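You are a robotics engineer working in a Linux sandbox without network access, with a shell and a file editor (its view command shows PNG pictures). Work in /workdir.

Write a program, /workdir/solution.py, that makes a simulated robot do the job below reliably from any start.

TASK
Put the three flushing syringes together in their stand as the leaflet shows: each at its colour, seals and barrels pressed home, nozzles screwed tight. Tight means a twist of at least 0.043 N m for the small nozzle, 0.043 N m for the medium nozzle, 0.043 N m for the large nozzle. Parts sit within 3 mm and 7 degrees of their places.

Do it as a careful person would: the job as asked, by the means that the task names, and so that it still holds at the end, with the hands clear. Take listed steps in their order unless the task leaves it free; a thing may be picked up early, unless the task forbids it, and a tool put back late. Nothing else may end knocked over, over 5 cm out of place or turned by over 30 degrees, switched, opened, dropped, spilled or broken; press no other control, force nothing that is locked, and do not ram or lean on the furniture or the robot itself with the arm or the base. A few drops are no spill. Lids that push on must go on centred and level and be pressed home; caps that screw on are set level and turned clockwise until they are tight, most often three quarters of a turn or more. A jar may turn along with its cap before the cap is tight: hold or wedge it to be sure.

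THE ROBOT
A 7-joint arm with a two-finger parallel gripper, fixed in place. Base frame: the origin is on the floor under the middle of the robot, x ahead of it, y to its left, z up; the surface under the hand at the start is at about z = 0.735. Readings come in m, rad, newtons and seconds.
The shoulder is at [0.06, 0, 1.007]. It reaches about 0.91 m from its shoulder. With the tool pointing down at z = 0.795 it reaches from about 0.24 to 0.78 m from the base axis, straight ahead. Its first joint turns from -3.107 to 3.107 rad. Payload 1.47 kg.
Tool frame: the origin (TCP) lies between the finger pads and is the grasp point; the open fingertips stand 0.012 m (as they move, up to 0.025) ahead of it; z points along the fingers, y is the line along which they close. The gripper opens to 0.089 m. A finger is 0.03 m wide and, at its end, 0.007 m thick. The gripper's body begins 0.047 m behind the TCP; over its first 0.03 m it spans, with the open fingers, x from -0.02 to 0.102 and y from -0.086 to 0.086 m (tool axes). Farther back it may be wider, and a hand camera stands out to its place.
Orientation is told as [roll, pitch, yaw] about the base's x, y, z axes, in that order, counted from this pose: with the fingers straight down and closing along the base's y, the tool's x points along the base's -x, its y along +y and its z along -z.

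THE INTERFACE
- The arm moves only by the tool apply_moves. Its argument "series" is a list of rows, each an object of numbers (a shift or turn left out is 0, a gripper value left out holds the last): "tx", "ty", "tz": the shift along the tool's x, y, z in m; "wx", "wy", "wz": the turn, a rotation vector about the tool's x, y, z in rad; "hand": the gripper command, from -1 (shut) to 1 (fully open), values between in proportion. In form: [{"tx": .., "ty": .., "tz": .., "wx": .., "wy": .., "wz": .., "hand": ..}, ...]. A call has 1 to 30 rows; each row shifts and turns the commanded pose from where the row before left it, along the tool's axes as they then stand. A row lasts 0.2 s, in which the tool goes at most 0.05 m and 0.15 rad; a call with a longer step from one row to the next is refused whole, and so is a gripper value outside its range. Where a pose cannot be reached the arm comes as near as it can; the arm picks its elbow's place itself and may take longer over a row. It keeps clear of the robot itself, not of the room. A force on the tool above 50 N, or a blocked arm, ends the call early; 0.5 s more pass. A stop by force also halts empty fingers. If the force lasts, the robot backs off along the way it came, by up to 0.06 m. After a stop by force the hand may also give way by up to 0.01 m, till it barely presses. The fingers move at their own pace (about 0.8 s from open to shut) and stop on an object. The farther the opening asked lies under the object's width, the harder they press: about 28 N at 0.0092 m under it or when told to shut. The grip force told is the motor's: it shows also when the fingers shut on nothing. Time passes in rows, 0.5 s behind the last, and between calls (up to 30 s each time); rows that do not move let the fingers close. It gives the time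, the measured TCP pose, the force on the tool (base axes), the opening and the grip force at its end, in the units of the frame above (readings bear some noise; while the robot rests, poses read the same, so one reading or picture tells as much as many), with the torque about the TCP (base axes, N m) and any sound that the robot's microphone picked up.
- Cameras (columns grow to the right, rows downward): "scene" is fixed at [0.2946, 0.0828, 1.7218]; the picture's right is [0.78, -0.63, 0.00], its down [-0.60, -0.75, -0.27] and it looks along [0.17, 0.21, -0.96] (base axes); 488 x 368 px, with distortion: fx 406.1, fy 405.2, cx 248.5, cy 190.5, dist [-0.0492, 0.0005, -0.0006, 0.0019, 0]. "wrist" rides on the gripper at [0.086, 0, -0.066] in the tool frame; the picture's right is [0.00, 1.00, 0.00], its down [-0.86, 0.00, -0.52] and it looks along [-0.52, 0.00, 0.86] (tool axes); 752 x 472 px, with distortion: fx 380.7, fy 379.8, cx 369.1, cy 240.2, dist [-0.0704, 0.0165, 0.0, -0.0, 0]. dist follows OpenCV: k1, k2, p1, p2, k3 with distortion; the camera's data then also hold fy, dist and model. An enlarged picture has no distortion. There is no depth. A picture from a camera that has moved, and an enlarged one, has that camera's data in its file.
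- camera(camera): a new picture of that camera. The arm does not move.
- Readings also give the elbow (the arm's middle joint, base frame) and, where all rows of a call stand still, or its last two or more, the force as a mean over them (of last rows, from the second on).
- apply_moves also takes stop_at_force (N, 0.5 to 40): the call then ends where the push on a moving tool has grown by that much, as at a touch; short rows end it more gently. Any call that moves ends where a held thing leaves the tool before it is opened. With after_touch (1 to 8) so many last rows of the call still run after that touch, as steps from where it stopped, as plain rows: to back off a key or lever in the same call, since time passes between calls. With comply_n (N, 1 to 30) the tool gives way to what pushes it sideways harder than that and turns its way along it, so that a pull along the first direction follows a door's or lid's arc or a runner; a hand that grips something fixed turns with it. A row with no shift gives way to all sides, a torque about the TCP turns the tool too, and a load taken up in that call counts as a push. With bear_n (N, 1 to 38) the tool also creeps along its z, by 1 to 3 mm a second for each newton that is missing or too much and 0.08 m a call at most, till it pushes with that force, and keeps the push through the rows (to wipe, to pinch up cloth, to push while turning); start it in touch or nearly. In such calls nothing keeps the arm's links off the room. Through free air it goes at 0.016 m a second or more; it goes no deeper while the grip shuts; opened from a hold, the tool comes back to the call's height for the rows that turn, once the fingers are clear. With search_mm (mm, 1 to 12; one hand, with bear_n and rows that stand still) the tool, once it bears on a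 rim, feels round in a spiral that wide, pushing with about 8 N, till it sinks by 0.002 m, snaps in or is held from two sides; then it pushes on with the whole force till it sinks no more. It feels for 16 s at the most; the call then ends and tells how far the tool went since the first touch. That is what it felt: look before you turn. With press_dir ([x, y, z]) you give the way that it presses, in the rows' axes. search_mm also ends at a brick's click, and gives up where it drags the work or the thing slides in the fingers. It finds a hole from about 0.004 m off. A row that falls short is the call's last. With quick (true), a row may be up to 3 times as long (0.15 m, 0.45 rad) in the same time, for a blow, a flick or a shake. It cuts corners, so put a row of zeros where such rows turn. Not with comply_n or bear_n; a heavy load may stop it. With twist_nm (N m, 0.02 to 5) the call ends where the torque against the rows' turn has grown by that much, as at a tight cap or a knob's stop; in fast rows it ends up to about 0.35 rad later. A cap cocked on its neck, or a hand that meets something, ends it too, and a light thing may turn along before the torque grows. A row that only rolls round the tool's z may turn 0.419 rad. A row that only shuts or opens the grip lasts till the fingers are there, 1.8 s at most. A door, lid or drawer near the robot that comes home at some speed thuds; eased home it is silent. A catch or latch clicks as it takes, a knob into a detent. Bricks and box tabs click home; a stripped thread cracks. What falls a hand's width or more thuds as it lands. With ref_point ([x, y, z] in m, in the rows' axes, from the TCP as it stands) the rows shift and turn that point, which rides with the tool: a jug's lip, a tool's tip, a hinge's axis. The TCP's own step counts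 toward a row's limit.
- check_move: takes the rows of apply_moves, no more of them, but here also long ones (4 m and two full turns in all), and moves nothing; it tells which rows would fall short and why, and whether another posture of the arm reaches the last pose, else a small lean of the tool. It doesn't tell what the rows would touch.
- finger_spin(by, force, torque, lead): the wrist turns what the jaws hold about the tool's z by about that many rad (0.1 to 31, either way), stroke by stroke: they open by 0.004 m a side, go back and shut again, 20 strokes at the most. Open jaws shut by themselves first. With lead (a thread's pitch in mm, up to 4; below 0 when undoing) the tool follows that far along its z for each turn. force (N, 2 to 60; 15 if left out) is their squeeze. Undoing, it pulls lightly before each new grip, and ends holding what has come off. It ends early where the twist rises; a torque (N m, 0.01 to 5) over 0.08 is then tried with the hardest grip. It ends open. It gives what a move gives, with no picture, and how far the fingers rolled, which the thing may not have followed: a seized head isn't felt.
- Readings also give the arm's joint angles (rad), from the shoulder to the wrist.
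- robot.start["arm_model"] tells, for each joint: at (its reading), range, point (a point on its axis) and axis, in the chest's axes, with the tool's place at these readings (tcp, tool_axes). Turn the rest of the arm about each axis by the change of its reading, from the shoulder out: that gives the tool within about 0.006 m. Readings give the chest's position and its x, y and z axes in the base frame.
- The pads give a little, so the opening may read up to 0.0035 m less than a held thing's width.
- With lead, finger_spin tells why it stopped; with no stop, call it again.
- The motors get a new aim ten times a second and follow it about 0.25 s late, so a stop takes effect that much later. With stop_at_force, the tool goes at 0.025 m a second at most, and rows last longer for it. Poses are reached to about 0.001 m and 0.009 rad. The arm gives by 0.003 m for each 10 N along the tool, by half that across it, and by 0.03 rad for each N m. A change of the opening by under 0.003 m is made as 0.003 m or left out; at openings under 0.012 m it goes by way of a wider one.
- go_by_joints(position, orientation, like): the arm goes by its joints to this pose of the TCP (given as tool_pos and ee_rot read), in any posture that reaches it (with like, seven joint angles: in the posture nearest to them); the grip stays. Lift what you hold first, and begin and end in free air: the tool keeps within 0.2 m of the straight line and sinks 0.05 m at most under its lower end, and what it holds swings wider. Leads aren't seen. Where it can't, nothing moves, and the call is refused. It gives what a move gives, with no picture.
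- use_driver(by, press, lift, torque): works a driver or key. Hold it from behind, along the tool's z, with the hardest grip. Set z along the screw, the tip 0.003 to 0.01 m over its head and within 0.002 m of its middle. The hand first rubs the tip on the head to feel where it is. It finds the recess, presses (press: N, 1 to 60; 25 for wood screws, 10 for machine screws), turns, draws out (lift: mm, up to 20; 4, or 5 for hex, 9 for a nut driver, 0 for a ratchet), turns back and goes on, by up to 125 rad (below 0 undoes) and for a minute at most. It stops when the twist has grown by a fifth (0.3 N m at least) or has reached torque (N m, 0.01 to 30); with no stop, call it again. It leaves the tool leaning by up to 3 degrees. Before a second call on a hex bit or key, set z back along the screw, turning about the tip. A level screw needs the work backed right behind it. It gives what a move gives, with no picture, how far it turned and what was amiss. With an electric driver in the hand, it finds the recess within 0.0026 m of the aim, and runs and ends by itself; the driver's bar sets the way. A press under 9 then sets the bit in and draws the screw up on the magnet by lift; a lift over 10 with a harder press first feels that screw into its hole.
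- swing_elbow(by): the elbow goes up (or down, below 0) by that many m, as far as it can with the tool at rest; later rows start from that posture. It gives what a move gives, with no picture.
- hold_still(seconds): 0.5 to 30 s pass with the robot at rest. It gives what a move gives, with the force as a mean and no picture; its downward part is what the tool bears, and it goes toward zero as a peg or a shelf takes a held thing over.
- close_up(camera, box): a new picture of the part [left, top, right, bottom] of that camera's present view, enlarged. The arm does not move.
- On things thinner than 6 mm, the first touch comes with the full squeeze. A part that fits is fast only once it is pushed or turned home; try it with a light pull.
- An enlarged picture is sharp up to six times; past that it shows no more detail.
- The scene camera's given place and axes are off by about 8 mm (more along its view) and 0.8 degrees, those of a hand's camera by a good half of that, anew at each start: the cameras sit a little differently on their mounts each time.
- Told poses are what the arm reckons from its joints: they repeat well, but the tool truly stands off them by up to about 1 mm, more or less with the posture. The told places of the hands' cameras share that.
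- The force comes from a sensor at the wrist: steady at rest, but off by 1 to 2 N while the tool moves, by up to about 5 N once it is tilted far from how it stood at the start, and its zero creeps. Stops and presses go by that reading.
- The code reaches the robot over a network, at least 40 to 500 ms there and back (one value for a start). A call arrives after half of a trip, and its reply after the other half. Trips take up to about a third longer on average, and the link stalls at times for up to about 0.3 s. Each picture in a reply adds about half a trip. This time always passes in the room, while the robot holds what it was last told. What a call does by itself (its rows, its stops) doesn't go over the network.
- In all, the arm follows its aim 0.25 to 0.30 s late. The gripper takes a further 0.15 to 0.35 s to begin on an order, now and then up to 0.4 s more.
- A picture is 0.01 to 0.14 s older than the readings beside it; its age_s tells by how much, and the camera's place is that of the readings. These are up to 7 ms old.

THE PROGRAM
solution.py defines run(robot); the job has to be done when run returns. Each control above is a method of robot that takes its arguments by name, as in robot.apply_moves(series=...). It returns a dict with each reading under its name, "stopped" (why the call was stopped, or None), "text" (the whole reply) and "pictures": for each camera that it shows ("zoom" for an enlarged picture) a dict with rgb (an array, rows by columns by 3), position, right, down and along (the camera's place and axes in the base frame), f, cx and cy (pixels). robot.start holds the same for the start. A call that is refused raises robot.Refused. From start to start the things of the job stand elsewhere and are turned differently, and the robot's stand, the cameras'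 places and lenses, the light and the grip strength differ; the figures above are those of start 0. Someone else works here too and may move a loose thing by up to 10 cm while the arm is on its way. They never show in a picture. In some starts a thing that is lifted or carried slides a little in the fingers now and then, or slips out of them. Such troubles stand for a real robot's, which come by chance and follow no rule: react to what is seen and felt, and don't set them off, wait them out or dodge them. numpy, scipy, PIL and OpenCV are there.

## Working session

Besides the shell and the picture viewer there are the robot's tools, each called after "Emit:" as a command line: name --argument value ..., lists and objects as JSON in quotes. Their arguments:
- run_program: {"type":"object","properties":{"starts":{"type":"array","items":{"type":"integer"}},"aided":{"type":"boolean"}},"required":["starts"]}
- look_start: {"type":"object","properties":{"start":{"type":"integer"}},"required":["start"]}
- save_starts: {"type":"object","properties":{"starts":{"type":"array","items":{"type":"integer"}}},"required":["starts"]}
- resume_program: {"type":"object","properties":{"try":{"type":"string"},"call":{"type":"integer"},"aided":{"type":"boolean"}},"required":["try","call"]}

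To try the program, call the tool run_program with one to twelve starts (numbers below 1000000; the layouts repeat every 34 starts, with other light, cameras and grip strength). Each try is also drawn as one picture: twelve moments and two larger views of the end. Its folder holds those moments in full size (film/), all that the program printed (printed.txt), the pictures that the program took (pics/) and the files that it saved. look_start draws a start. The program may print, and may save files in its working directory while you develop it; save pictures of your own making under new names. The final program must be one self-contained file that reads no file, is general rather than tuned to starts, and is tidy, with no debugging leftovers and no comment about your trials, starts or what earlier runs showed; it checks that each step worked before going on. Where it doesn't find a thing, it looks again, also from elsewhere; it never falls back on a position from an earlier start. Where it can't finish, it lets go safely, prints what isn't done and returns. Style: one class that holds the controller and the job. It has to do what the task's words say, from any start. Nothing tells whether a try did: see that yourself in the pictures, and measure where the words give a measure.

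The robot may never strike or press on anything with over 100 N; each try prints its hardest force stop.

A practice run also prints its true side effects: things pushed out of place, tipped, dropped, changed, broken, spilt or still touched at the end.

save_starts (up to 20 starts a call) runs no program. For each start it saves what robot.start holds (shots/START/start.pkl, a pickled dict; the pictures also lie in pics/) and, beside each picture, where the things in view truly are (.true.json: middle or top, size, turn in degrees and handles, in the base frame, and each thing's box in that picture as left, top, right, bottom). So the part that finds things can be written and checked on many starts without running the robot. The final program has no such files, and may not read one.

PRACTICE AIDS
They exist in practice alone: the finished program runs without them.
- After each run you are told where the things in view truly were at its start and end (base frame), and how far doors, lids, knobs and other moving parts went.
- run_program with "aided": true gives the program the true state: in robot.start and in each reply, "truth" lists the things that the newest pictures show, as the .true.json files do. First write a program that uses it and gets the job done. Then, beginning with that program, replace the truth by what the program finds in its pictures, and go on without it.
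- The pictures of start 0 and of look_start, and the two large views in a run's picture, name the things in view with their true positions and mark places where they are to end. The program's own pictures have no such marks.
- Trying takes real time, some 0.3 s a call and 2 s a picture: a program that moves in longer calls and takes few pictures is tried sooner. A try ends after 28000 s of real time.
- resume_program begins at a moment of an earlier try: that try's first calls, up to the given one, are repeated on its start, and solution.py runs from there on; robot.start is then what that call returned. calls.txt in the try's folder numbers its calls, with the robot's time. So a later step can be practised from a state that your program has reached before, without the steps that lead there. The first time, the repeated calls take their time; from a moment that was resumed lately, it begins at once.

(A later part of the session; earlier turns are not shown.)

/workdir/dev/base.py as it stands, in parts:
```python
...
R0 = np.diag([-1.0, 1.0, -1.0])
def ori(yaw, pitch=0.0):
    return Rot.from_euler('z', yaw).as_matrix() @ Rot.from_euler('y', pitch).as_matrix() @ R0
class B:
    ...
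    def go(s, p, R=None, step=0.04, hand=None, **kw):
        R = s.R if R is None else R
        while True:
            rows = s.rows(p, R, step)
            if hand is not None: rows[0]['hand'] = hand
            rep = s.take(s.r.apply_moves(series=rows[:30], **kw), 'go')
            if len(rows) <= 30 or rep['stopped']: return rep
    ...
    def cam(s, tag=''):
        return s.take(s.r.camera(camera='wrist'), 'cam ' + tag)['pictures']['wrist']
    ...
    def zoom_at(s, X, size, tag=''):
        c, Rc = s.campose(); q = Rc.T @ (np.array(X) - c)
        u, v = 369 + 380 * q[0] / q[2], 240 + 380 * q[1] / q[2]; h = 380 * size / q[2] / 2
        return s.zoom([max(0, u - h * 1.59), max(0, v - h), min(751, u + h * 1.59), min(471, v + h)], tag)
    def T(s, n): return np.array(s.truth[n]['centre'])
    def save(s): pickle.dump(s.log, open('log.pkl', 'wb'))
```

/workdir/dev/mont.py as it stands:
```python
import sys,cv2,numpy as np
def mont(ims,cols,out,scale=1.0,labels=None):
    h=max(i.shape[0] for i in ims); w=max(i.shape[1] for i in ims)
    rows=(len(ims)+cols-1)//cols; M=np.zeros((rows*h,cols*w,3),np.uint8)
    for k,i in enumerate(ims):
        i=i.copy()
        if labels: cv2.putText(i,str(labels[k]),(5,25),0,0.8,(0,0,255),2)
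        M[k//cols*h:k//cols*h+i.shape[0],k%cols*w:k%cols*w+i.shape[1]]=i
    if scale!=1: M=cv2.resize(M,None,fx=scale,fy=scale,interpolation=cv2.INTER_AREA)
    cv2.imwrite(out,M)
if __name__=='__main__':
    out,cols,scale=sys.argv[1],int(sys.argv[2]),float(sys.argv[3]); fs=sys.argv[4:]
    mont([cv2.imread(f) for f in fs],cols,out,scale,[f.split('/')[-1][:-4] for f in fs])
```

```bash
cd /workdir; P=runs/005_start0/pics; python3 dev/mont.py pics/a.png 5 0.5 $(ls $P/*wrist.png | head -20); python3 -c "
import pickle,numpy as np
np.set_printoptions(precision=4,suppress=True,linewidth=200)
from scipy.spatial.transform import Rotation as Rot
for s in (0,1):
  L=pickle.load(open(f'runs/005_start{s}/log.pkl','rb'))
  for tag,p,R,rep in L:
    if tag.startswith('cam'):
        c=rep['pictures']['wrist']; Rc=np.array([c['right'],c['down'],c['along']]).T
        print(tag,p,R.T@(c['position']-p)*1000,Rot.from_matrix(R.T@Rc).as_euler('xyz'))
"
```

```text
cam stand [0.4802 0.3281 0.9603] [ 86.9547   1.0464 -66.3262] [-0.5451 -0.0004  1.57  ]
cam stand [0.4406 0.3376 0.8891] [ 86.3827   0.9621 -66.8   ] [-0.543  -0.0006  1.57  ]
cam stand [0.4604 0.3031 0.9602] [ 87.9276   0.6889 -67.0619] [-0.5445 -0.0018  1.5664]
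cam stand [0.4408 0.3377 0.8905] [ 87.5365   0.5403 -66.9376] [-0.5427 -0.0006  1.569 ]
cam stand [0.4288 0.2991 0.9589] [ 88.0114  -0.164  -67.4762] [-0.5428  0.0003  1.5672]
cam stand [0.4422 0.3381 0.8903] [ 87.5247  -0.8823 -67.1716] [-0.5433  0.0004  1.5684]
cam stand [0.4049 0.3206 0.9609] [ 87.3568  -0.9305 -66.566 ] [-0.5428  0.0005  1.5687]
cam stand [0.4419 0.3377 0.889 ] [ 86.8577  -1.7358 -67.3095] [-0.5431 -0.0003  1.5688]
cam stand [0.4025 0.3511 0.9595] [ 86.464   -1.3705 -67.2674] [-0.5448 -0.0002  1.5671]
cam stand [0.4415 0.3388 0.8901] [ 86.6596  -1.2259 -66.5449] [-0.5418  0.001   1.5688]
cam stand [0.4237 0.3747 0.9605] [ 85.0688  -1.0783 -67.3683] [-0.5432  0.0003  1.5668]
cam stand [0.442  0.338  0.8898] [ 84.9196  -0.4216 -67.4551] [-0.5421 -0.0011  1.5701]
cam stand [0.4554 0.3758 0.9597] [ 85.6435   0.4038 -66.6282] [-0.5441 -0.0007  1.5674]
cam stand [0.4406 0.3372 0.8893] [ 85.1684   0.1543 -67.4319] [-0.5434 -0.0002  1.5694]
cam stand [0.4244 0.3748 0.9609] [ 85.7477  -0.6911 -66.8   ] [-0.5441  0.0005  1.5705]
cam stand [0.403 0.351 0.96 ] [ 86.0412  -1.0297 -66.7981] [-0.5436  0.0002  1.5722]
cam stand [0.4412 0.3377 0.8891] [ 85.7061  -1.6727 -67.275 ] [-0.5429 -0.0007  1.5679]
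cam small [0.4409 0.338  0.8894] [ 86.0882  -1.622  -67.0723] [-0.5428  0.0011  1.5681]
cam small [0.4418 0.3374 0.8895] [ 85.9031  -1.2403 -66.9719] [-0.5429  0.0011  1.5681]
cam small [0.4417 0.3375 0.8894] [ 86.0324  -1.0062 -67.0722] [-0.5429  0.001   1.5701]
cam small [0.4417 0.3375 0.8894] [ 86.0324  -1.0062 -67.0722] [-0.5429  0.001   1.5701]
cam small [0.4419 0.3358 0.8893] [ 85.9645  -1.3675 -67.1721] [-0.5428  0.0008  1.5683]
cam small [0.4414 0.3373 0.8894] [ 86.2482  -1.6092 -66.8726] [-0.543   0.0008  1.57  ]
cam small [0.4414 0.3373 0.8871] [ 86.2505  -1.1584 -67.2751] [-0.5429 -0.0008  1.5701]
cam small [0.4415 0.3374 0.8897] [ 86.1868  -1.3385 -66.8725] [-0.5427  0.0008  1.5682]
cam small [0.442  0.3376 0.879 ] [ 86.2829  -1.0637 -67.375 ] [-0.5425 -0.0009  1.5707]
cam small [0.4413 0.3369 0.8893] [ 86.2772  -1.6875 -67.0727] [-0.543   0.001   1.5681]
cam small [0.4422 0.3373 0.8499] [ 85.8381  -1.2957 -66.7745] [-0.543  -0.0012  1.568 ]
cam small [0.4417 0.3371 0.8891] [ 86.4382  -1.3581 -67.973 ] [-0.5426  0.0006  1.5703]
cam stand [0.5149 0.2486 0.9608] [ 85.1333  -0.4642 -67.2435] [-0.5407 -0.0016  1.5728]
cam stand [0.4789 0.2629 0.8893] [ 85.5922  -0.4075 -67.4993] [-0.5413 -0.0005  1.5717]
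cam stand [0.4925 0.2242 0.9592] [ 85.609    0.5484 -67.1289] [-0.5439 -0.0015  1.5685]
cam stand [0.4792 0.2625 0.89  ] [ 85.8563   0.3882 -67.1   ] [-0.5423 -0.0015  1.5716]
cam stand [0.461  0.2272 0.9597] [ 86.1342   1.4054 -67.0685] [-0.5444 -0.0018  1.5729]
cam stand [0.4795 0.2624 0.8908] [ 86.3722   0.8293 -66.7767] [-0.5435 -0.0012  1.5717]
cam stand [0.4408 0.2514 0.9593] [ 87.4759   0.8129 -67.2524] [-0.5467  0.      1.5693]
cam stand [0.4784 0.2627 0.8895] [ 87.2912   1.7162 -67.7851] [-0.5443 -0.0008  1.572 ]
cam stand [0.4436 0.2818 0.96  ] [ 88.1099  -0.1738 -67.2764] [-0.5453  0.0013  1.5689]
cam stand [0.4791 0.2628 0.8897] [ 87.8696  -0.2939 -67.4251] [-0.5444  0.0016  1.5706]
cam stand [0.468  0.3019 0.9603] [ 87.6189  -1.1282 -66.8952] [-0.5445  0.0022  1.5695]
cam stand [0.4788 0.263  0.8893] [ 87.7728  -0.477  -67.2193] [-0.5428  0.0007  1.5729]
cam stand [0.4996 0.2979 0.9601] [ 87.0695  -2.009  -66.7042] [-0.5424  0.0014  1.5691]
cam stand [0.4789 0.2627 0.8891] [ 86.4729  -1.2723 -67.5758] [-0.541   0.0016  1.5728]
cam stand [0.4682 0.3017 0.9594] [ 88.0315  -1.179  -67.3053] [-0.5451  0.0022  1.5755]
cam stand [0.4442 0.2826 0.9602] [ 88.4231   0.3218 -67.1251] [-0.5459  0.0032  1.575 ]
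cam stand [0.4794 0.2617 0.8895] [ 87.3904   0.3382 -68.0493] [-0.5427 -0.0007  1.5728]
cam small [0.4791 0.2621 0.89  ] [ 87.8938   0.457  -67.4751] [-0.5445  0.0012  1.5728]
cam small [0.4801 0.2615 0.8901] [ 87.8313  -0.0783 -67.2761] [-0.5446  0.0017  1.5726]
cam small [0.4801 0.2616 0.8902] [ 87.9269   0.0973 -67.1759] [-0.5446  0.0017  1.5728]
cam small [0.4801 0.2616 0.8903] [ 87.9271   0.0971 -67.0759] [-0.5446  0.0017  1.5728]
cam small [0.4796 0.2598 0.8903] [ 87.7989   0.2806 -67.1753] [-0.5444  0.0012  1.5729]
cam small [0.4801 0.2618 0.8904] [ 87.6561   0.0166 -66.9755] [-0.5444  0.0018  1.5725]
cam small [0.4802 0.2618 0.888 ] [ 87.6232   0.3761 -67.1748] [-0.5441  0.0019  1.5732]
cam small [0.4802 0.2616 0.8904] [ 87.5684   0.0641 -66.8753] [-0.5443  0.0014  1.5726]
cam small [0.4807 0.2616 0.8798] [ 87.4067   0.7427 -67.4725] [-0.5444 -0.0005  1.5727]
cam small [0.48   0.2616 0.8905] [ 87.9732   0.1445 -66.8998] [-0.5464  0.0019  1.5728]
cam small [0.4804 0.2615 0.8503] [ 87.671    0.2887 -67.375 ] [-0.5443  0.0016  1.5708]
cam small [0.4794 0.2616 0.8905] [ 88.5081   0.0815 -66.9   ] [-0.5462  0.0016  1.5725]
```

View /workdir/pics/a.png

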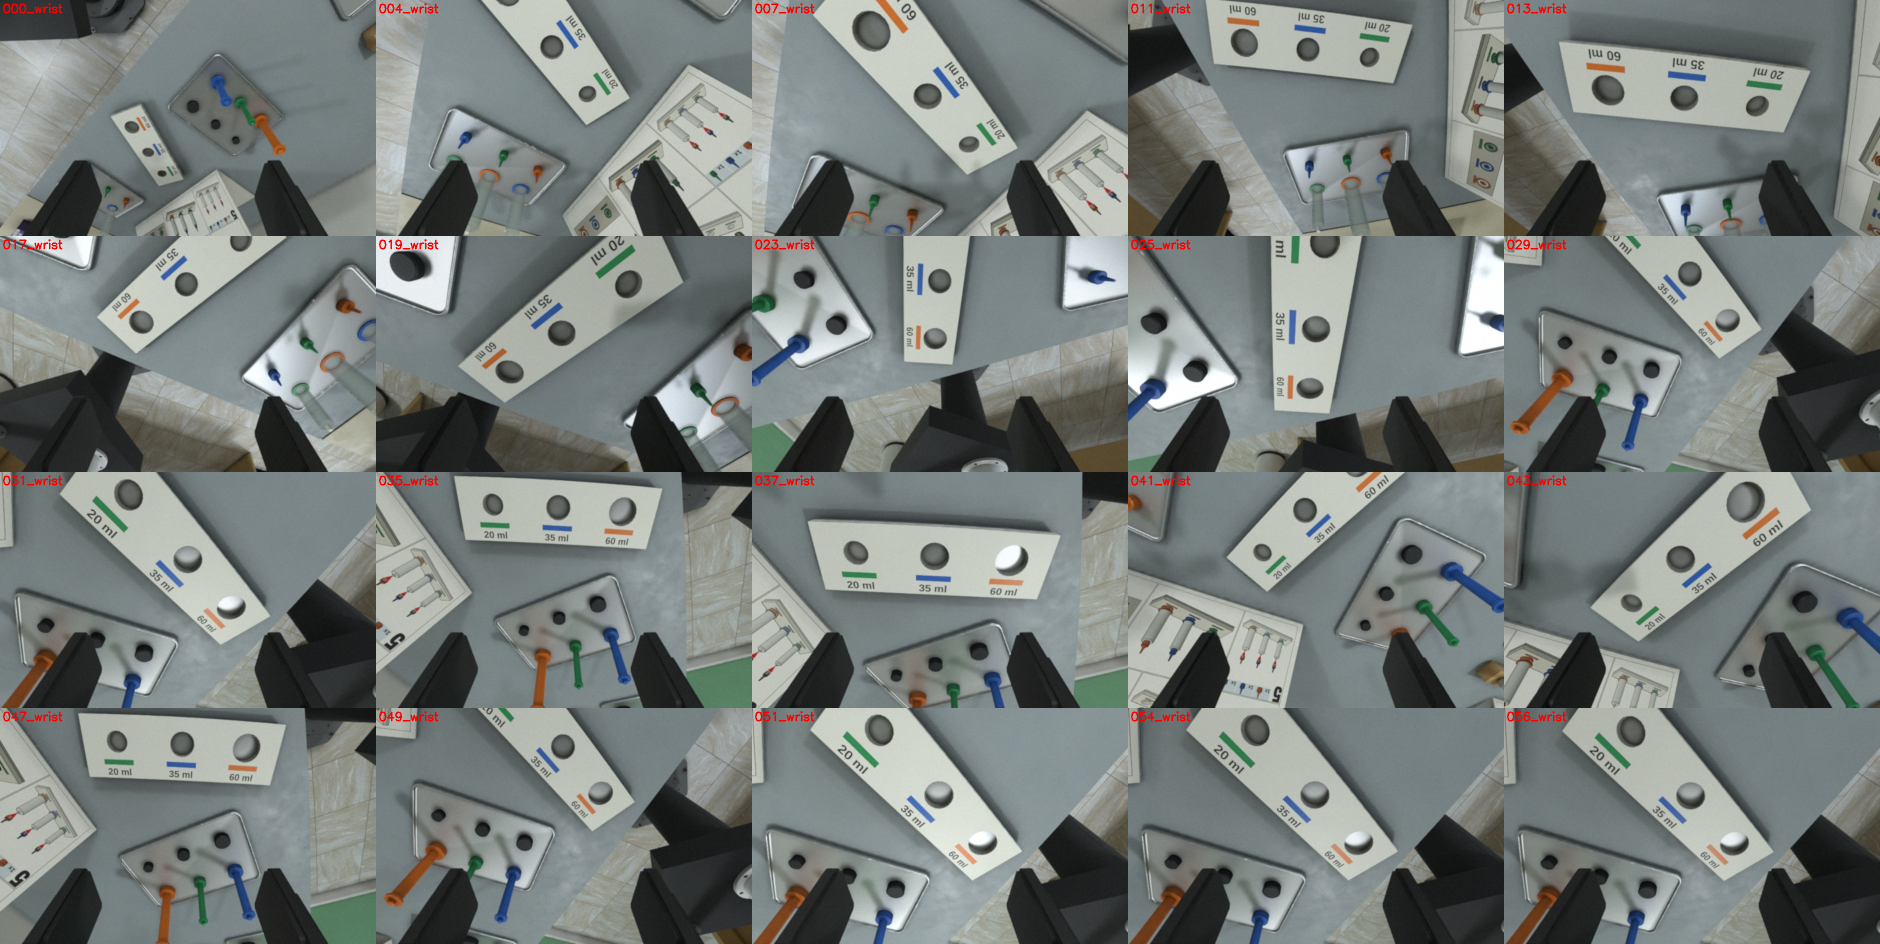

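```bash
cd /workdir; cat > dev/vis.py <<'EOF'
import numpy as np, cv2, pickle
from scipy.spatial.transform import Rotation as Rot
from scipy.optimize import least_squares
from scipy.ndimage import map_coordinates
np.set_printoptions(precision=4,suppress=True,linewidth=200)
class Cam:
    def __init__(s,pic,corr=np.zeros(6)):
        s.pic=pic; s.rgb=pic['rgb']
        R=np.array([pic['right'],pic['down'],pic['along']]).T; U,_,V=np.linalg.svd(R); s.R0=U@V; s.p0=np.array(pic['position'])
        s.f=np.array([pic['f'],pic.get('fy',pic['f'])]); s.c=np.array([pic['cx'],pic['cy']]); s.k=np.array(pic.get('dist',np.zeros(5)))
        s.set(corr)
    def set(s,corr):
        s.p=s.p0+s.R0@corr[:3]; s.R=s.R0@Rot.from_rotvec(corr[3:6]).as_matrix()
    def proj(s,X):
        q=(X-s.p)@s.R; x=q[...,0]/q[...,2]; y=q[...,1]/q[...,2]; r2=x*x+y*y; k=s.k
        g=1+k[0]*r2+k[1]*r2*r2
        return np.stack([x*g+2*k[2]*x*y+k[3]*(r2+2*x*x), y*g+k[2]*(r2+2*y*y)+2*k[3]*x*y],-1)*s.f+s.c
def rectify(cam,c,yaw,z,w,h,res):
    xs=(np.arange(int(w/res))+.5)*res-w/2; ys=h/2-(np.arange(int(h/res))+.5)*res
    X,Y=np.meshgrid(xs,ys); P=np.stack([c[0]+X*np.cos(yaw)-Y*np.sin(yaw),c[1]+X*np.sin(yaw)+Y*np.cos(yaw),np.full_like(X,z)],-1)
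    uv=cam.proj(P).astype(np.float32); return cv2.remap(cam.rgb,uv[...,0],uv[...,1],cv2.INTER_CUBIC)
def load(run):
    L=pickle.load(open(f'runs/{run}/log.pkl','rb')); return L
EOF
python3 -c "
import sys; sys.path.insert(0,'dev')
from vis import *
L=load('005_start0'); cams=[Cam(r['pictures']['wrist']) for t,p,R,r in L if t.startswith('cam')]
ims=[rectify(cams[i],[0.441,0.338],np.radians(-158),0.755,0.3,0.1,0.0002)[...,::-1] for i in (3,11)]
cv2.imwrite('pics/a.png',np.vstack(ims))
"
```

```text
(no output)
```

View /workdir/pics/a.png

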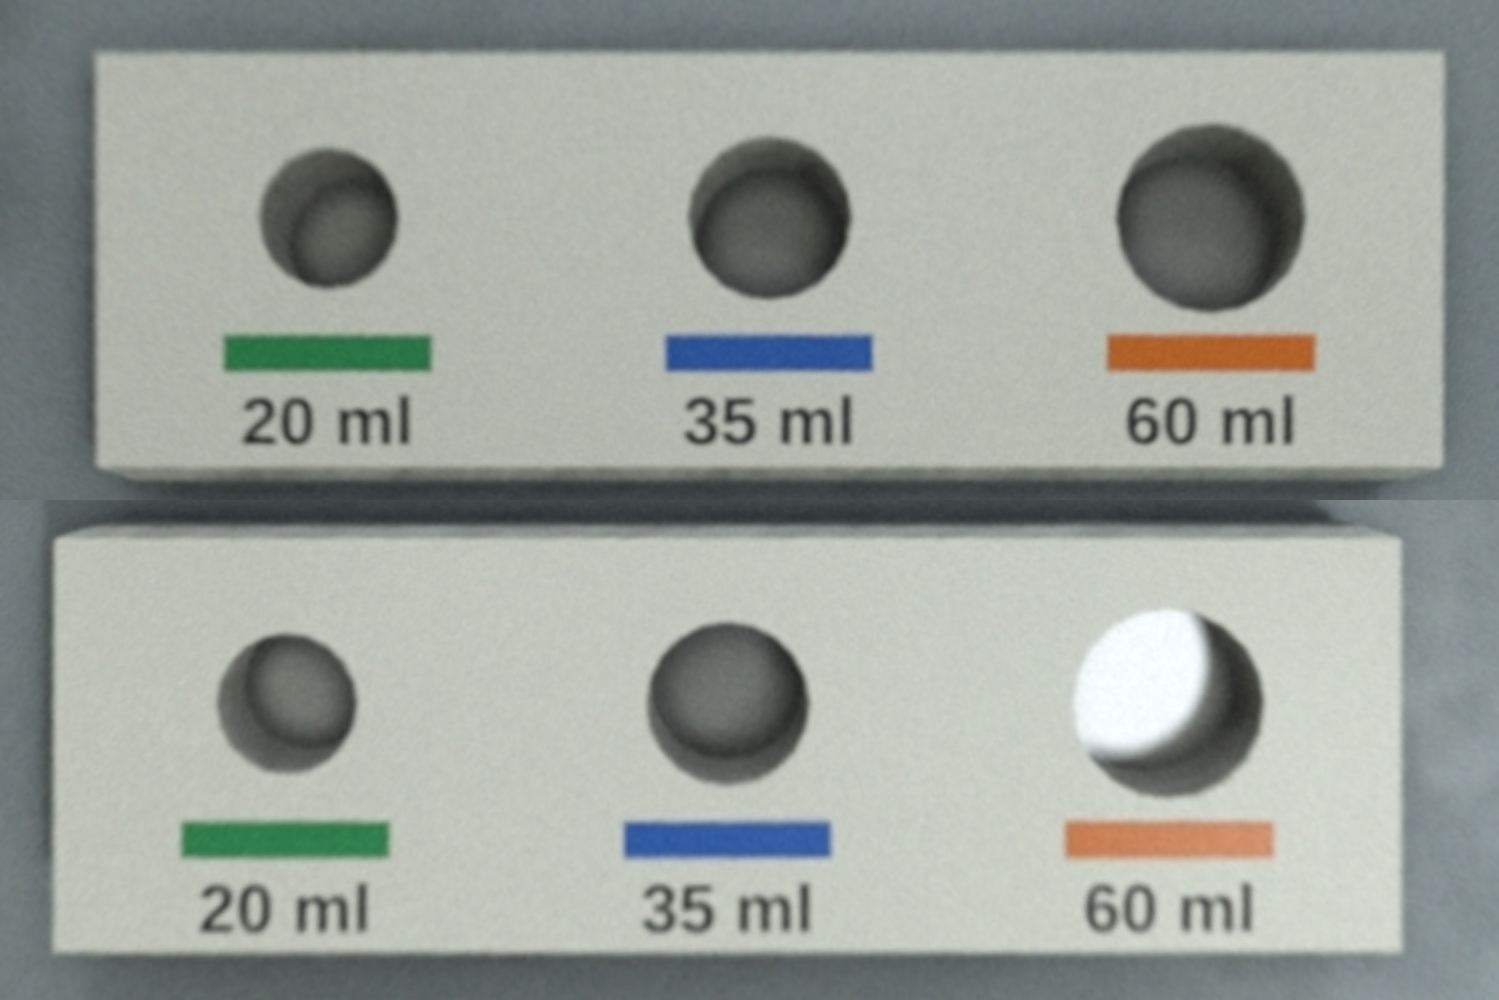

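```bash
cd /workdir; cat > dev/cal.py <<'EOF'
import sys; sys.path.insert(0,'dev')
from vis import *
def model(g):
    # g: pitch, sy, r0,r1,r2, bw,bh,by
    P=[];T=[];K=[]
    for i in range(3):
        cx=(i-1)*g[0]
        a=np.linspace(0,2*np.pi,40,endpoint=False)
        P.append(np.c_[cx+g[2+i]*np.cos(a),g[1]+g[2+i]*np.sin(a)]); T.append(np.c_[np.cos(a),np.sin(a)]); K+= [0]*40
        s=np.linspace(-.44,.44,14); t=np.linspace(-.2,.2,3)
        for sg in (-1,1):
            P.append(np.c_[cx+s*g[5],np.full(14,g[7]+sg*g[6]/2)]); T.append(np.tile([0,sg],(14,1))); K+=[1]*14
            P.append(np.c_[np.full(3,cx+sg*g[5]/2),g[7]+t*g[6]]); T.append(np.tile([sg,0],(3,1))); K+=[1]*3
    for sg in (-1,1):
        s=np.linspace(-.125,.125,20); P.append(np.c_[s,np.full(20,sg*.04)]); T.append(np.tile([0,sg],(20,1))); K+=[2]*20
        s=np.linspace(-.035,.035,8); P.append(np.c_[np.full(8,sg*.13),s]); T.append(np.tile([sg,0],(8,1))); K+=[2]*8
    return np.vstack(P),np.vstack(T),np.array(K)
def world(P,st):
    c,s=np.cos(st[2]),np.sin(st[2]); return np.c_[st[0]+c*P[:,0]-s*P[:,1],st[1]+s*P[:,0]+c*P[:,1],np.full(len(P),st[3])]
def measure(cam,st,g,w):
    P,N,K=model(g); uv=cam.proj(world(P,st)); Tn=np.c_[-N[:,1],N[:,0]]
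    t=cam.proj(world(P+1e-4*Tn,st))-uv; n=np.c_[t[:,1],-t[:,0]]; n/=np.linalg.norm(n,axis=1)[:,None]
    n*=np.sign(((cam.proj(world(P+1e-4*N,st))-uv)*n).sum(1))[:,None]
    s=np.arange(-w-2,w+2.01,0.25); Q=uv[:,None]+s[None,:,None]*n[:,None]
    img=cam.rgb.astype(np.float32).min(2); img=cv2.GaussianBlur(img,(0,0),0.7)
    v=map_coordinates(img,[Q[...,1],Q[...,0]],order=3,mode='nearest')
    d=np.gradient(v,axis=1)*4*np.where(K==2,-1,1)[:,None]; d[:,:8]=0; d[:,-8:]=0
    j=d.argmax(1); i=np.arange(len(j)); a,b,c=d[i,j-1],d[i,j],d[i,j+1]
    off=s[j]+0.25*0.5*(a-c)/(a-2*b+c-1e-9)
    ok=(b>6)&(j>8)&(j<len(s)-9)&(uv[:,0]>8)&(uv[:,0]<744)&(uv[:,1]>8)&(uv[:,1]<464)
    return uv+off[:,None]*n,n,ok
def init(cam,st,g):
    # coarse shift search through bar colours
    hsv=cv2.cvtColor(cam.rgb,cv2.COLOR_RGB2HSV); 
    m=((hsv[...,1]>110)&(hsv[...,0]>100)&(hsv[...,0]<120)).astype(np.uint8)
    n,l,stt,ce=cv2.connectedComponentsWithStats(m); u=cam.proj(world(np.array([[0,g[7]]]),st))[0]
    k=min([k for k in range(1,n) if stt[k,4]>100],key=lambda k:np.linalg.norm(ce[k]-u)); return ce[k]
if __name__=='__main__':
  for run,st in (('005_start0',[0.441,0.338,np.radians(-158),0.755]),('005_start1',[0.479,0.263,np.radians(114),0.755])):
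    L=[x for x in load(run) if x[0].startswith('cam')]; cams=[Cam(r['pictures']['wrist']) for t,p,R,r in L]
    g=np.array([.085,.008,.0133,.0155,.018,.04,.007,-.018]); st=np.array(st); corr=np.zeros(6)
    obs=[init(c,st,g) for c in cams]
    def f(x):
        r=[]
        for c,o in zip(cams,obs): c.set(x); r.append(c.proj(world(np.array([[0,g[7]]]),st))[0]-o)
        return np.r_[np.concatenate(r),x[:3]/.005,x[3:]/.008]
    corr=least_squares(f,corr).x; print(corr)
    x=np.r_[corr,st,g]
    for w in (6,3,2,2):
        for c in cams: c.set(x[:6])
        M=[measure(c,x[6:10],x[10:],w) for c in cams]
        def f(x):
            P=world(model(x[10:])[0],x[6:10]); r=[]
            for c,(q,n,ok) in zip(cams,M): c.set(x[:6]); r.append(((c.proj(P)-q)*n).sum(1)[ok])
            return np.concatenate(r)
        res=least_squares(f,x,loss='soft_l1',f_scale=0.5,x_scale=1e-3); x=res.x; print(w,np.median(abs(res.fun)),x[:6]*1000,x[6:10],x[10:]*1000)
    # per-view free pose
    P=world(model(x[10:])[0],x[6:10])
    for c,(t,p,R,r) in zip(cams,L):
        c.set(x[:6]); q,n,ok=measure(c,x[6:10],x[10:],2.5); p1,R1=c.p.copy(),c.R.copy()
        tcp=p1+R1@np.array([0,0.086*0.856-0.066*0.517,0.086*0.517+0.066*0.856])
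        def f(y):
            c.p=p1+y[:3]; c.R=Rot.from_rotvec(y[3:]).as_matrix()@R1; return ((c.proj(P)-q)*n).sum(1)[ok]
        res=least_squares(f,np.zeros(6),loss='soft_l1',f_scale=0.3,x_scale=1e-3)
        def f2(y): return f(np.r_[y,0,0,0])
        res2=least_squares(f2,np.zeros(3),loss='soft_l1',f_scale=0.3,x_scale=1e-3)
        tc=c.p0+c.R0@np.array([0,0.086*0.856-0.067*0.517,0.086*0.517+0.067*0.856])
        print(t,ok.sum(),'%.3f'%np.median(abs(res.fun)),(res.x*1000).round(2),'%.3f'%np.median(abs(res2.fun)),(res2.x*1000).round(2),'tool-cam',((p-tc)*1000).round(2))
EOF
python3 dev/cal.py
```

```text
[ 0.0026  0.004   0.0129  0.0169  0.0132 -0.0173]
6 0.20289581088019493 [ 2.8882 -0.8014 12.7232  3.9682  5.3841 -1.4349] [ 0.4413  0.3385 -2.7539  0.7512] [ 84.8029   7.7704  13.0483  15.4547  17.8829  39.7344   6.7469 -18.2779]
3 0.19299225017379895 [ 3.1779  0.4332 10.3622  3.5058  3.7557 -0.2646] [ 0.4412  0.3385 -2.7558  0.7536] [ 84.8854   7.797   13.2781  15.487   17.9811  39.7505   6.7485 -18.2624]
2 0.18616094918593715 [ 3.3376  0.5261 10.0377  3.1975  2.9526  0.1653] [ 0.4412  0.3386 -2.7565  0.7539] [ 84.9127   7.8451  13.2832  15.4918  17.9855  39.7645   6.7514 -18.2248]
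2 0.18388065169925283 [ 3.3856  0.424  10.1579  3.1191  2.7238  0.2687] [ 0.4412  0.3386 -2.7567  0.7537] [ 84.9219   7.8623  13.285   15.4935  17.9873  39.7692   6.7524 -18.2113]
cam stand 191 0.134 [-1.19  2.03 -0.43 -7.9  -4.63  0.01] 0.129 [ 0.01 -0.07  0.11] tool-cam [ 0.51 -1.28  0.52]
cam stand 256 0.121 [-0.66  1.71 -0.31 -8.53 -3.89 -0.17] 0.158 [0.05 0.06 0.36] tool-cam [ 0.12 -1.07  0.23]
cam stand 272 0.111 [-0.25  2.2  -0.14 -7.84 -1.1  -0.42] 0.129 [-0.02  0.1   0.25] tool-cam [ 0.04 -2.08 -0.16]
cam stand 278 0.126 [-0.29  1.27 -0.57 -6.34 -1.56 -0.16] 0.153 [-0.04  0.05  0.04] tool-cam [ 0.18 -1.7   0.13]
cam stand 207 0.125 [ -0.45   2.84  -0.45 -10.52  -1.07  -0.03] 0.122 [-0.18  0.08  0.22] tool-cam [-0.77 -1.91 -0.42]
cam stand 271 0.109 [-0.27  1.64 -0.8  -8.51 -1.68  0.38] 0.159 [ 0.06  0.02 -0.03] tool-cam [ 0.16 -1.65 -0.16]
cam stand 183 0.137 [-0.22  1.95  0.18 -7.17 -0.98 -0.08] 0.129 [0.07 0.04 0.48] tool-cam [-0.94 -1.26  0.48]
cam stand 228 0.100 [-0.38  1.64 -0.29 -9.08 -2.06  0.55] 0.120 [ 0.08 -0.17  0.05] tool-cam [-0.06 -1.81 -0.28]
cam stand 195 0.117 [-0.47  2.5   0.24 -8.88 -2.14 -0.24] 0.126 [0.08 0.13 0.1 ] tool-cam [-0.69 -0.89 -0.39]
cam stand 255 0.094 [-1.05  1.22  0.5  -6.83 -3.92 -0.48] 0.108 [-0.26 -0.09 -0.08] tool-cam [-1.04 -0.69  0.59]
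cam stand 276 0.107 [-1.1   0.83  0.01 -3.76 -3.67 -0.43] 0.126 [-0.06 -0.15 -0.18] tool-cam [-0.26 -1.14 -0.36]
cam stand 263 0.105 [-0.22 -0.14  0.12 -0.34 -2.25 -0.13] 0.122 [ 0.28 -0.18  0.01] tool-cam [ 0.03 -1.08 -0.35]
cam stand 211 0.136 [-2.05  2.78  0.32 -9.88 -6.97 -0.04] 0.136 [-0.14  0.13  0.24] tool-cam [ 0.46 -0.61  0.3 ]
cam stand 270 0.113 [-0.98  1.23 -0.05 -5.82 -4.81  0.32] 0.147 [ 0.01  0.06 -0.27] tool-cam [-0.06 -0.88 -0.44]
cam stand 278 0.109 [-1.41  1.32  0.35 -4.97 -4.46 -0.58] 0.125 [-0.14  0.01  0.11] tool-cam [-0.44 -0.54  0.13]
cam stand 196 0.101 [ -0.55   2.88   0.21 -10.46  -2.36   0.31] 0.099 [0.06 0.05 0.06] tool-cam [-0.39 -1.07  0.17]
cam stand 255 0.097 [-0.96  1.11  0.5  -6.39 -3.96 -0.73] 0.112 [-0.16 -0.08 -0.08] tool-cam [-0.23 -1.48 -0.23]
cam small 255 0.104 [-0.8   1.01  0.47 -6.1  -3.37 -0.38] 0.111 [-0.13 -0.16 -0.03] tool-cam [-0.55 -1.21 -0.02]
cam small 255 0.108 [-0.77  1.42  0.58 -7.23 -4.49 -0.72] 0.124 [ 0.13  0.06 -0.08] tool-cam [-0.24 -0.91  0.06]
cam small 254 0.102 [-0.65  1.23  0.5  -6.16 -3.65 -0.61] 0.112 [ 0.09  0.07 -0.04] tool-cam [-0.34 -0.81 -0.03]
cam small 255 0.109 [-0.82  1.37  0.58 -6.96 -4.4  -0.74] 0.114 [ 0.07  0.07 -0.06] tool-cam [-0.34 -0.81 -0.04]
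cam small 255 0.107 [-0.97  1.61  0.75 -8.23 -5.   -0.73] 0.112 [ 0.04  0.05 -0.  ] tool-cam [-0.36 -1.04 -0.13]
cam small 255 0.118 [-1.01  1.08  0.78 -7.15 -4.75 -0.87] 0.119 [-0.04 -0.26  0.09] tool-cam [-0.74 -1.32  0.16]
cam small 255 0.116 [-0.69  1.18  0.48 -6.19 -3.69 -0.57] 0.110 [ 0.04  0.02 -0.07] tool-cam [-0.64 -1.   -0.24]
cam small 255 0.107 [-0.79  1.32  0.67 -6.74 -4.34 -0.79] 0.106 [0.09 0.06 0.04] tool-cam [-0.56 -0.93  0.18]
cam small 251 0.113 [-0.94  1.19  0.42 -6.31 -3.95 -0.18] 0.128 [-0.2   0.04 -0.15] tool-cam [-0.68 -0.95 -0.3 ]
cam small 255 0.106 [-0.94  1.3   0.6  -6.88 -4.4  -0.7 ] 0.114 [-0.05  0.01 -0.04] tool-cam [-0.74 -1.22 -0.04]
cam small 237 0.155 [-0.27  0.49  0.31 -2.67 -1.62 -0.02] 0.158 [-0.02  0.08  0.07] tool-cam [-0.24 -1.12  0.26]
cam small 254 0.099 [-0.83  1.41  0.64 -6.33 -4.16 -0.54] 0.109 [0.01 0.21 0.03] tool-cam [-0.87 -1.05 -0.91]
[-0.0001  0.      0.0024 -0.0006  0.0297 -0.0229]
6 0.17382839695019991 [  4.609   -1.5882   7.38     3.8689   8.2361 -12.2597] [0.4794 0.2621 1.9921 0.7531] [ 84.9532   8.0589  13.2679  15.5491  17.9577  39.7915   6.7532 -17.9556]
3 0.1672020892878254 [  4.4865  -1.7529   7.5349   3.7398   8.7405 -12.4108] [0.4794 0.2621 1.9927 0.7528] [ 84.9688   8.0729  13.3693  15.5747  18.0517  39.7719   6.752  -17.9482]
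2 0.16701971017006184 [  4.4788  -1.7579   7.5388   3.7298   8.7782 -12.4315] [0.4794 0.2621 1.9927 0.7528] [ 84.9693   8.0714  13.3692  15.5748  18.0517  39.7722   6.752  -17.9499]
2 0.16703433296565318 [  4.4788  -1.7577   7.5385   3.7298   8.7781 -12.4315] [0.4794 0.2621 1.9927 0.7528] [ 84.9693   8.0714  13.3692  15.5748  18.0517  39.7722   6.752  -17.9499]
cam stand 201 0.092 [-0.99  0.65 -0.02 -2.22 -3.64  0.06] 0.122 [-0.04  0.06  0.49] tool-cam [-0.31  0.97 -0.02]
cam stand 269 0.167 [ 0.11  0.52 -0.06 -2.53  0.49 -0.2 ] 0.172 [-0.02 -0.03  0.1 ] tool-cam [-0.03  0.59 -0.33]
cam stand 183 0.112 [ 0.14  1.53  0.02 -5.01  1.04  0.27] 0.127 [-0.14  0.25  0.69] tool-cam [-0.75  0.2  -0.17]
cam stand 231 0.114 [-0.17  0.52 -0.02 -2.42  0.48  0.07] 0.096 [-0.27  0.09  0.34] tool-cam [-0.23 -0.   -0.01]
cam stand 209 0.115 [-0.17  0.31  0.31 -0.67 -1.26  0.08] 0.116 [0.19 0.12 0.35] tool-cam [-1.02  0.44 -0.16]
cam stand 272 0.104 [ 0.33  0.25 -0.01 -0.68  1.83 -0.21] 0.106 [-0.04  0.14  0.14] tool-cam [-0.76 -0.02  0.22]
cam stand 278 0.096 [ 0.23 -0.15  0.13  0.39  0.11 -0.52] 0.095 [ 0.19 -0.01  0.14] tool-cam [-1.47  0.52 -0.55]
cam stand 264 0.121 [ 0.41  0.32 -0.2  -0.11  1.99 -0.45] 0.128 [ 0.01  0.36 -0.01] tool-cam [-1.64  1.12 -0.86]
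cam stand 191 0.079 [-0.1  -0.45 -0.08  1.73 -0.22 -0.28] 0.082 [-0.02  0.02  0.08] tool-cam [-1.7   1.02 -0.44]
cam stand 256 0.090 [-0.13 -0.42 -0.35  1.49  0.23 -0.3 ] 0.096 [-0.15 -0.08 -0.2 ] tool-cam [-1.66  0.71 -0.52]
cam stand 183 0.092 [-0.05 -0.74 -0.06  2.28 -0.06  0.14] 0.092 [-0.04 -0.16  0.26] tool-cam [-1.24  1.26  0.  ]
cam stand 232 0.109 [-0.46 -0.28 -0.21  2.36 -2.96 -0.26] 0.115 [0.15 0.17 0.  ] tool-cam [-1.09  1.57 -0.16]
cam stand 236 0.116 [-1.33 -0.19  0.02  1.73 -4.99 -0.69] 0.112 [0.06 0.24 0.23] tool-cam [-0.96  1.87  0.38]
cam stand 268 0.146 [-0.32  0.44  0.34 -2.15 -0.95 -0.78] 0.134 [-0.03 -0.05  0.15] tool-cam [-0.85  1.21 -0.37]
cam stand 183 0.106 [ 0.41 -0.4  -0.04  1.05  1.1  -0.09] 0.100 [ 0.12 -0.13  0.17] tool-cam [-1.91  1.45 -0.45]
cam stand 192 0.080 [ 0.11 -0.57 -0.04  2.36  0.55 -0.45] 0.079 [-0.01  0.09  0.23] tool-cam [-1.89  1.24 -0.35]
cam stand 258 0.091 [ 0.12 -0.18 -0.27  0.7   0.5  -0.2 ] 0.089 [ 0.04 -0.02 -0.16] tool-cam [-1.21  0.79 -0.98]
cam small 258 0.094 [ 0.21 -0.16 -0.31  0.73  0.92 -0.22] 0.092 [ 0.05  0.01 -0.15] tool-cam [-1.42  1.19 -0.57]
cam small 259 0.086 [-0.1  -0.18 -0.16  0.95  0.22 -0.  ] 0.088 [-0.13  0.02 -0.06] tool-cam [-1.59  0.72 -0.38]
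cam small 259 0.084 [-0.12 -0.21 -0.17  1.14  0.1   0.05] 0.097 [-0.13  0.03 -0.06] tool-cam [-1.6   0.91 -0.28]
cam small 259 0.086 [-0.17 -0.24 -0.16  1.23 -0.1  -0.07] 0.086 [-0.14  0.03 -0.07] tool-cam [-1.6   0.91 -0.18]
cam small 259 0.081 [ 0.07 -0.2  -0.28  0.56  0.74  0.01] 0.080 [-0.07 -0.08 -0.15] tool-cam [-1.43  0.98 -0.26]
cam small 260 0.083 [ 0.18 -0.43 -0.19  0.69  0.77 -0.31] 0.085 [ 0.05 -0.26 -0.05] tool-cam [-1.4   0.75 -0.06]
cam small 259 0.085 [ 0.14 -0.27 -0.04  1.33  0.47  0.17] 0.097 [ 0.05 -0.01  0.12] tool-cam [-1.24  1.01 -0.24]
cam small 259 0.084 [ 0.11 -0.44 -0.08  1.08  0.68 -0.23] 0.086 [-0.   -0.19  0.09] tool-cam [-1.32  0.72  0.05]
cam small 256 0.092 [-0.02 -0.15 -0.39  1.02  0.32 -0.32] 0.089 [-0.06  0.08 -0.27] tool-cam [-0.91  1.12 -0.56]
cam small 260 0.086 [-0.03 -0.26 -0.11  1.16  0.31 -0.03] 0.086 [-0.08 -0.01  0.02] tool-cam [-1.51  0.93 -0.16]
cam small 248 0.118 [ 0.26 -0.09 -0.44  0.69  1.78 -0.38] 0.122 [ 0.01  0.06 -0.2 ] tool-cam [-1.22  1.12 -0.45]
cam small 259 0.079 [ 0.34 -0.35 -0.36  0.84  1.59 -0.5 ] 0.089 [ 0.06 -0.13 -0.11] tool-cam [-2.02  1.14 -0.14]
```

```bash
cd /workdir && cat > dev/e4.py <<'EOF'
def run(robot):
    b = B(robot)
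    try:
        st = b.T('syringe stand')
        def views(kind, yaws, z, back, parts):
            for yaw in yaws:
                for n in ('small', 'medium', 'large'):
                    c = b.T(n + ' ' + kind); d = np.array([np.cos(yaw), np.sin(yaw), 0])
                    b.go([*(c - d * back)[:2], z], ori(yaw))
                    t = b.truth[n + ' ' + kind]
                    for k, (zz, s) in enumerate(parts):
                        b.zoom_at([*t['centre'][:2], t['foot_top_z'][0] + zz if zz >= 0 else t['foot_top_z'][1] + zz], s, f'{n} {kind} {k}')
        b.go([b.p[0], b.p[1], 1.0]); b.go([0.35, 0.5, 0.95], ori(np.radians(-41))); 
        views('plunger', [np.radians(-41), np.radians(-221)], 0.91, 0.01, [(0.008, 0.06), (-0.008, 0.05)])
        views('seal', [np.radians(-221)], 0.83, 0.03, [(0.006, 0.05)])
        b.go(b.p + [0, 0, 0.1]); b.go([0.58, 0.18, 0.93], ori(np.radians(-229)))
        views('barrel', [np.radians(-229), np.radians(-49)], 0.91, 0.01, [(0.008, 0.06), (-0.008, 0.05)])
        views('nozzle', [np.radians(-49)], 0.83, 0.04, [(0.018, 0.06)])
    finally:
        b.save()
EOF
cat dev/base.py dev/e4.py > solution.py
```

```text
(no output)
```

Emit:
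run_program --starts '[0]' --aided true

```text
start 0: the program crashed; ended at 23 s after 26 calls; force stops 0; side effects: none; picture: runs/006_start0/film.png
truly, at the start (base frame, m): syringe stand middle [0.441, 0.338, 0.745], turned -158.0 degrees; small plunger middle [0.303, 0.555, 0.789], turned -41.0 degrees; medium plunger middle [0.254, 0.498, 0.795], turned -41.0 degrees; large plunger middle [0.352, 0.612, 0.801], turned -41.0 degrees; small seal middle [0.412, 0.559, 0.745], turned -41.0 degrees; small barrel middle [0.6, 0.075, 0.788], turned -49.0 degrees; small nozzle middle [0.606, 0.183, 0.758], turned -49.0 degrees; medium seal middle [0.363, 0.503, 0.745], turned -41.0 degrees; medium barrel middle [0.714, 0.173, 0.793], turned -49.0 degrees; medium nozzle middle [0.549, 0.135, 0.758], turned -49.0 degrees; large seal middle [0.315, 0.446, 0.745], turned -41.0 degrees; large barrel middle [0.657, 0.124, 0.8], turned -49.0 degrees; large nozzle middle [0.663, 0.232, 0.758], turned -49.0 degrees; plunger tray middle [0.333, 0.529, 0.739], turned -41.0 degrees
truly, at the end (base frame, m): syringe stand middle [0.441, 0.338, 0.745], turned -158.0 degrees; small plunger middle [0.303, 0.555, 0.789], turned -41.0 degrees; medium plunger middle [0.254, 0.498, 0.795], turned -41.0 degrees; large plunger middle [0.352, 0.612, 0.801], turned -41.0 degrees; small seal middle [0.412, 0.559, 0.745], turned -41.0 degrees; small barrel middle [0.6, 0.075, 0.788], turned -49.0 degrees; small nozzle middle [0.606, 0.183, 0.758], turned -49.0 degrees; medium seal middle [0.363, 0.503, 0.745], turned -41.0 degrees; medium barrel middle [0.714, 0.173, 0.793], turned -49.0 degrees; medium nozzle middle [0.549, 0.135, 0.758], turned -49.0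 degrees; large seal middle [0.315, 0.446, 0.745], turned -41.0 degrees; large barrel middle [0.657, 0.124, 0.8], turned -49.0 degrees; large nozzle middle [0.663, 0.232, 0.758], turned -49.0 degrees; plunger tray middle [0.333, 0.529, 0.739], turned -41.0 degrees; ram spindle middle [0.145, 0.824, 0.768], turned -45.0 degrees; hand wheel middle [0.052, 0.741, 0.748], turned -45.0 degrees
Traceback (most recent call last):
  File "solution.py", line 64, in run
    views('seal', [np.radians(-221)], 0.83, 0.03, [(0.006, 0.05)])
    ~~~~~^^^^^^^^^^^^^^^^^^^^^^^^^^^^^^^^^^^^^^^^^^^^^^^^^^^^^^^^^
  File "solution.py", line 61, in views
    b.zoom_at([*t['centre'][:2], t['foot_top_z'][0] + zz if zz >= 0 else t['foot_top_z'][1] + zz], s, f'{n} {kind} {k}')
    ~~~~~~~~~^^^^^^^^^^^^^^^^^^^^^^^^^^^^^^^^^^^^^^^^^^^^^^^^^^^^^^^^^^^^^^^^^^^^^^^^^^^^^^^^^^^^^^^^^^^^^^^^^^^^^^^^^^^
  File "solution.py", line 47, in zoom_at
    return s.zoom([max(0, u - h * 1.59), max(0, v - h), min(751, u + h * 1.59), min(471, v + h)], tag)
           ~~~~~~^^^^^^^^^^^^^^^^^^^^^^^^^^^^^^^^^^^^^^^^^^^^^^^^^^^^^^^^^^^^^^^^^^^^^^^^^^^^^^^^^^^^^
  File "solution.py", line 41, in zoom
    return s.take(s.r.close_up(camera=camera, box=[int(b) for b in box]), 'zoom ' + tag)['pictures']['zoom']
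                  ~~~~~~~~~~~~^^^^^^^^^^^^^^^^^^^^^^^^^^^^^^^^^^^^^^^^^^
Refused: -7 is not a number from 0 to 472
```

```bash
cd /workdir; P=runs/006_start0/pics; python3 dev/mont.py pics/a.png 6 0.42 $(ls $P/*zoom.png)
```

```text
(no output)
```

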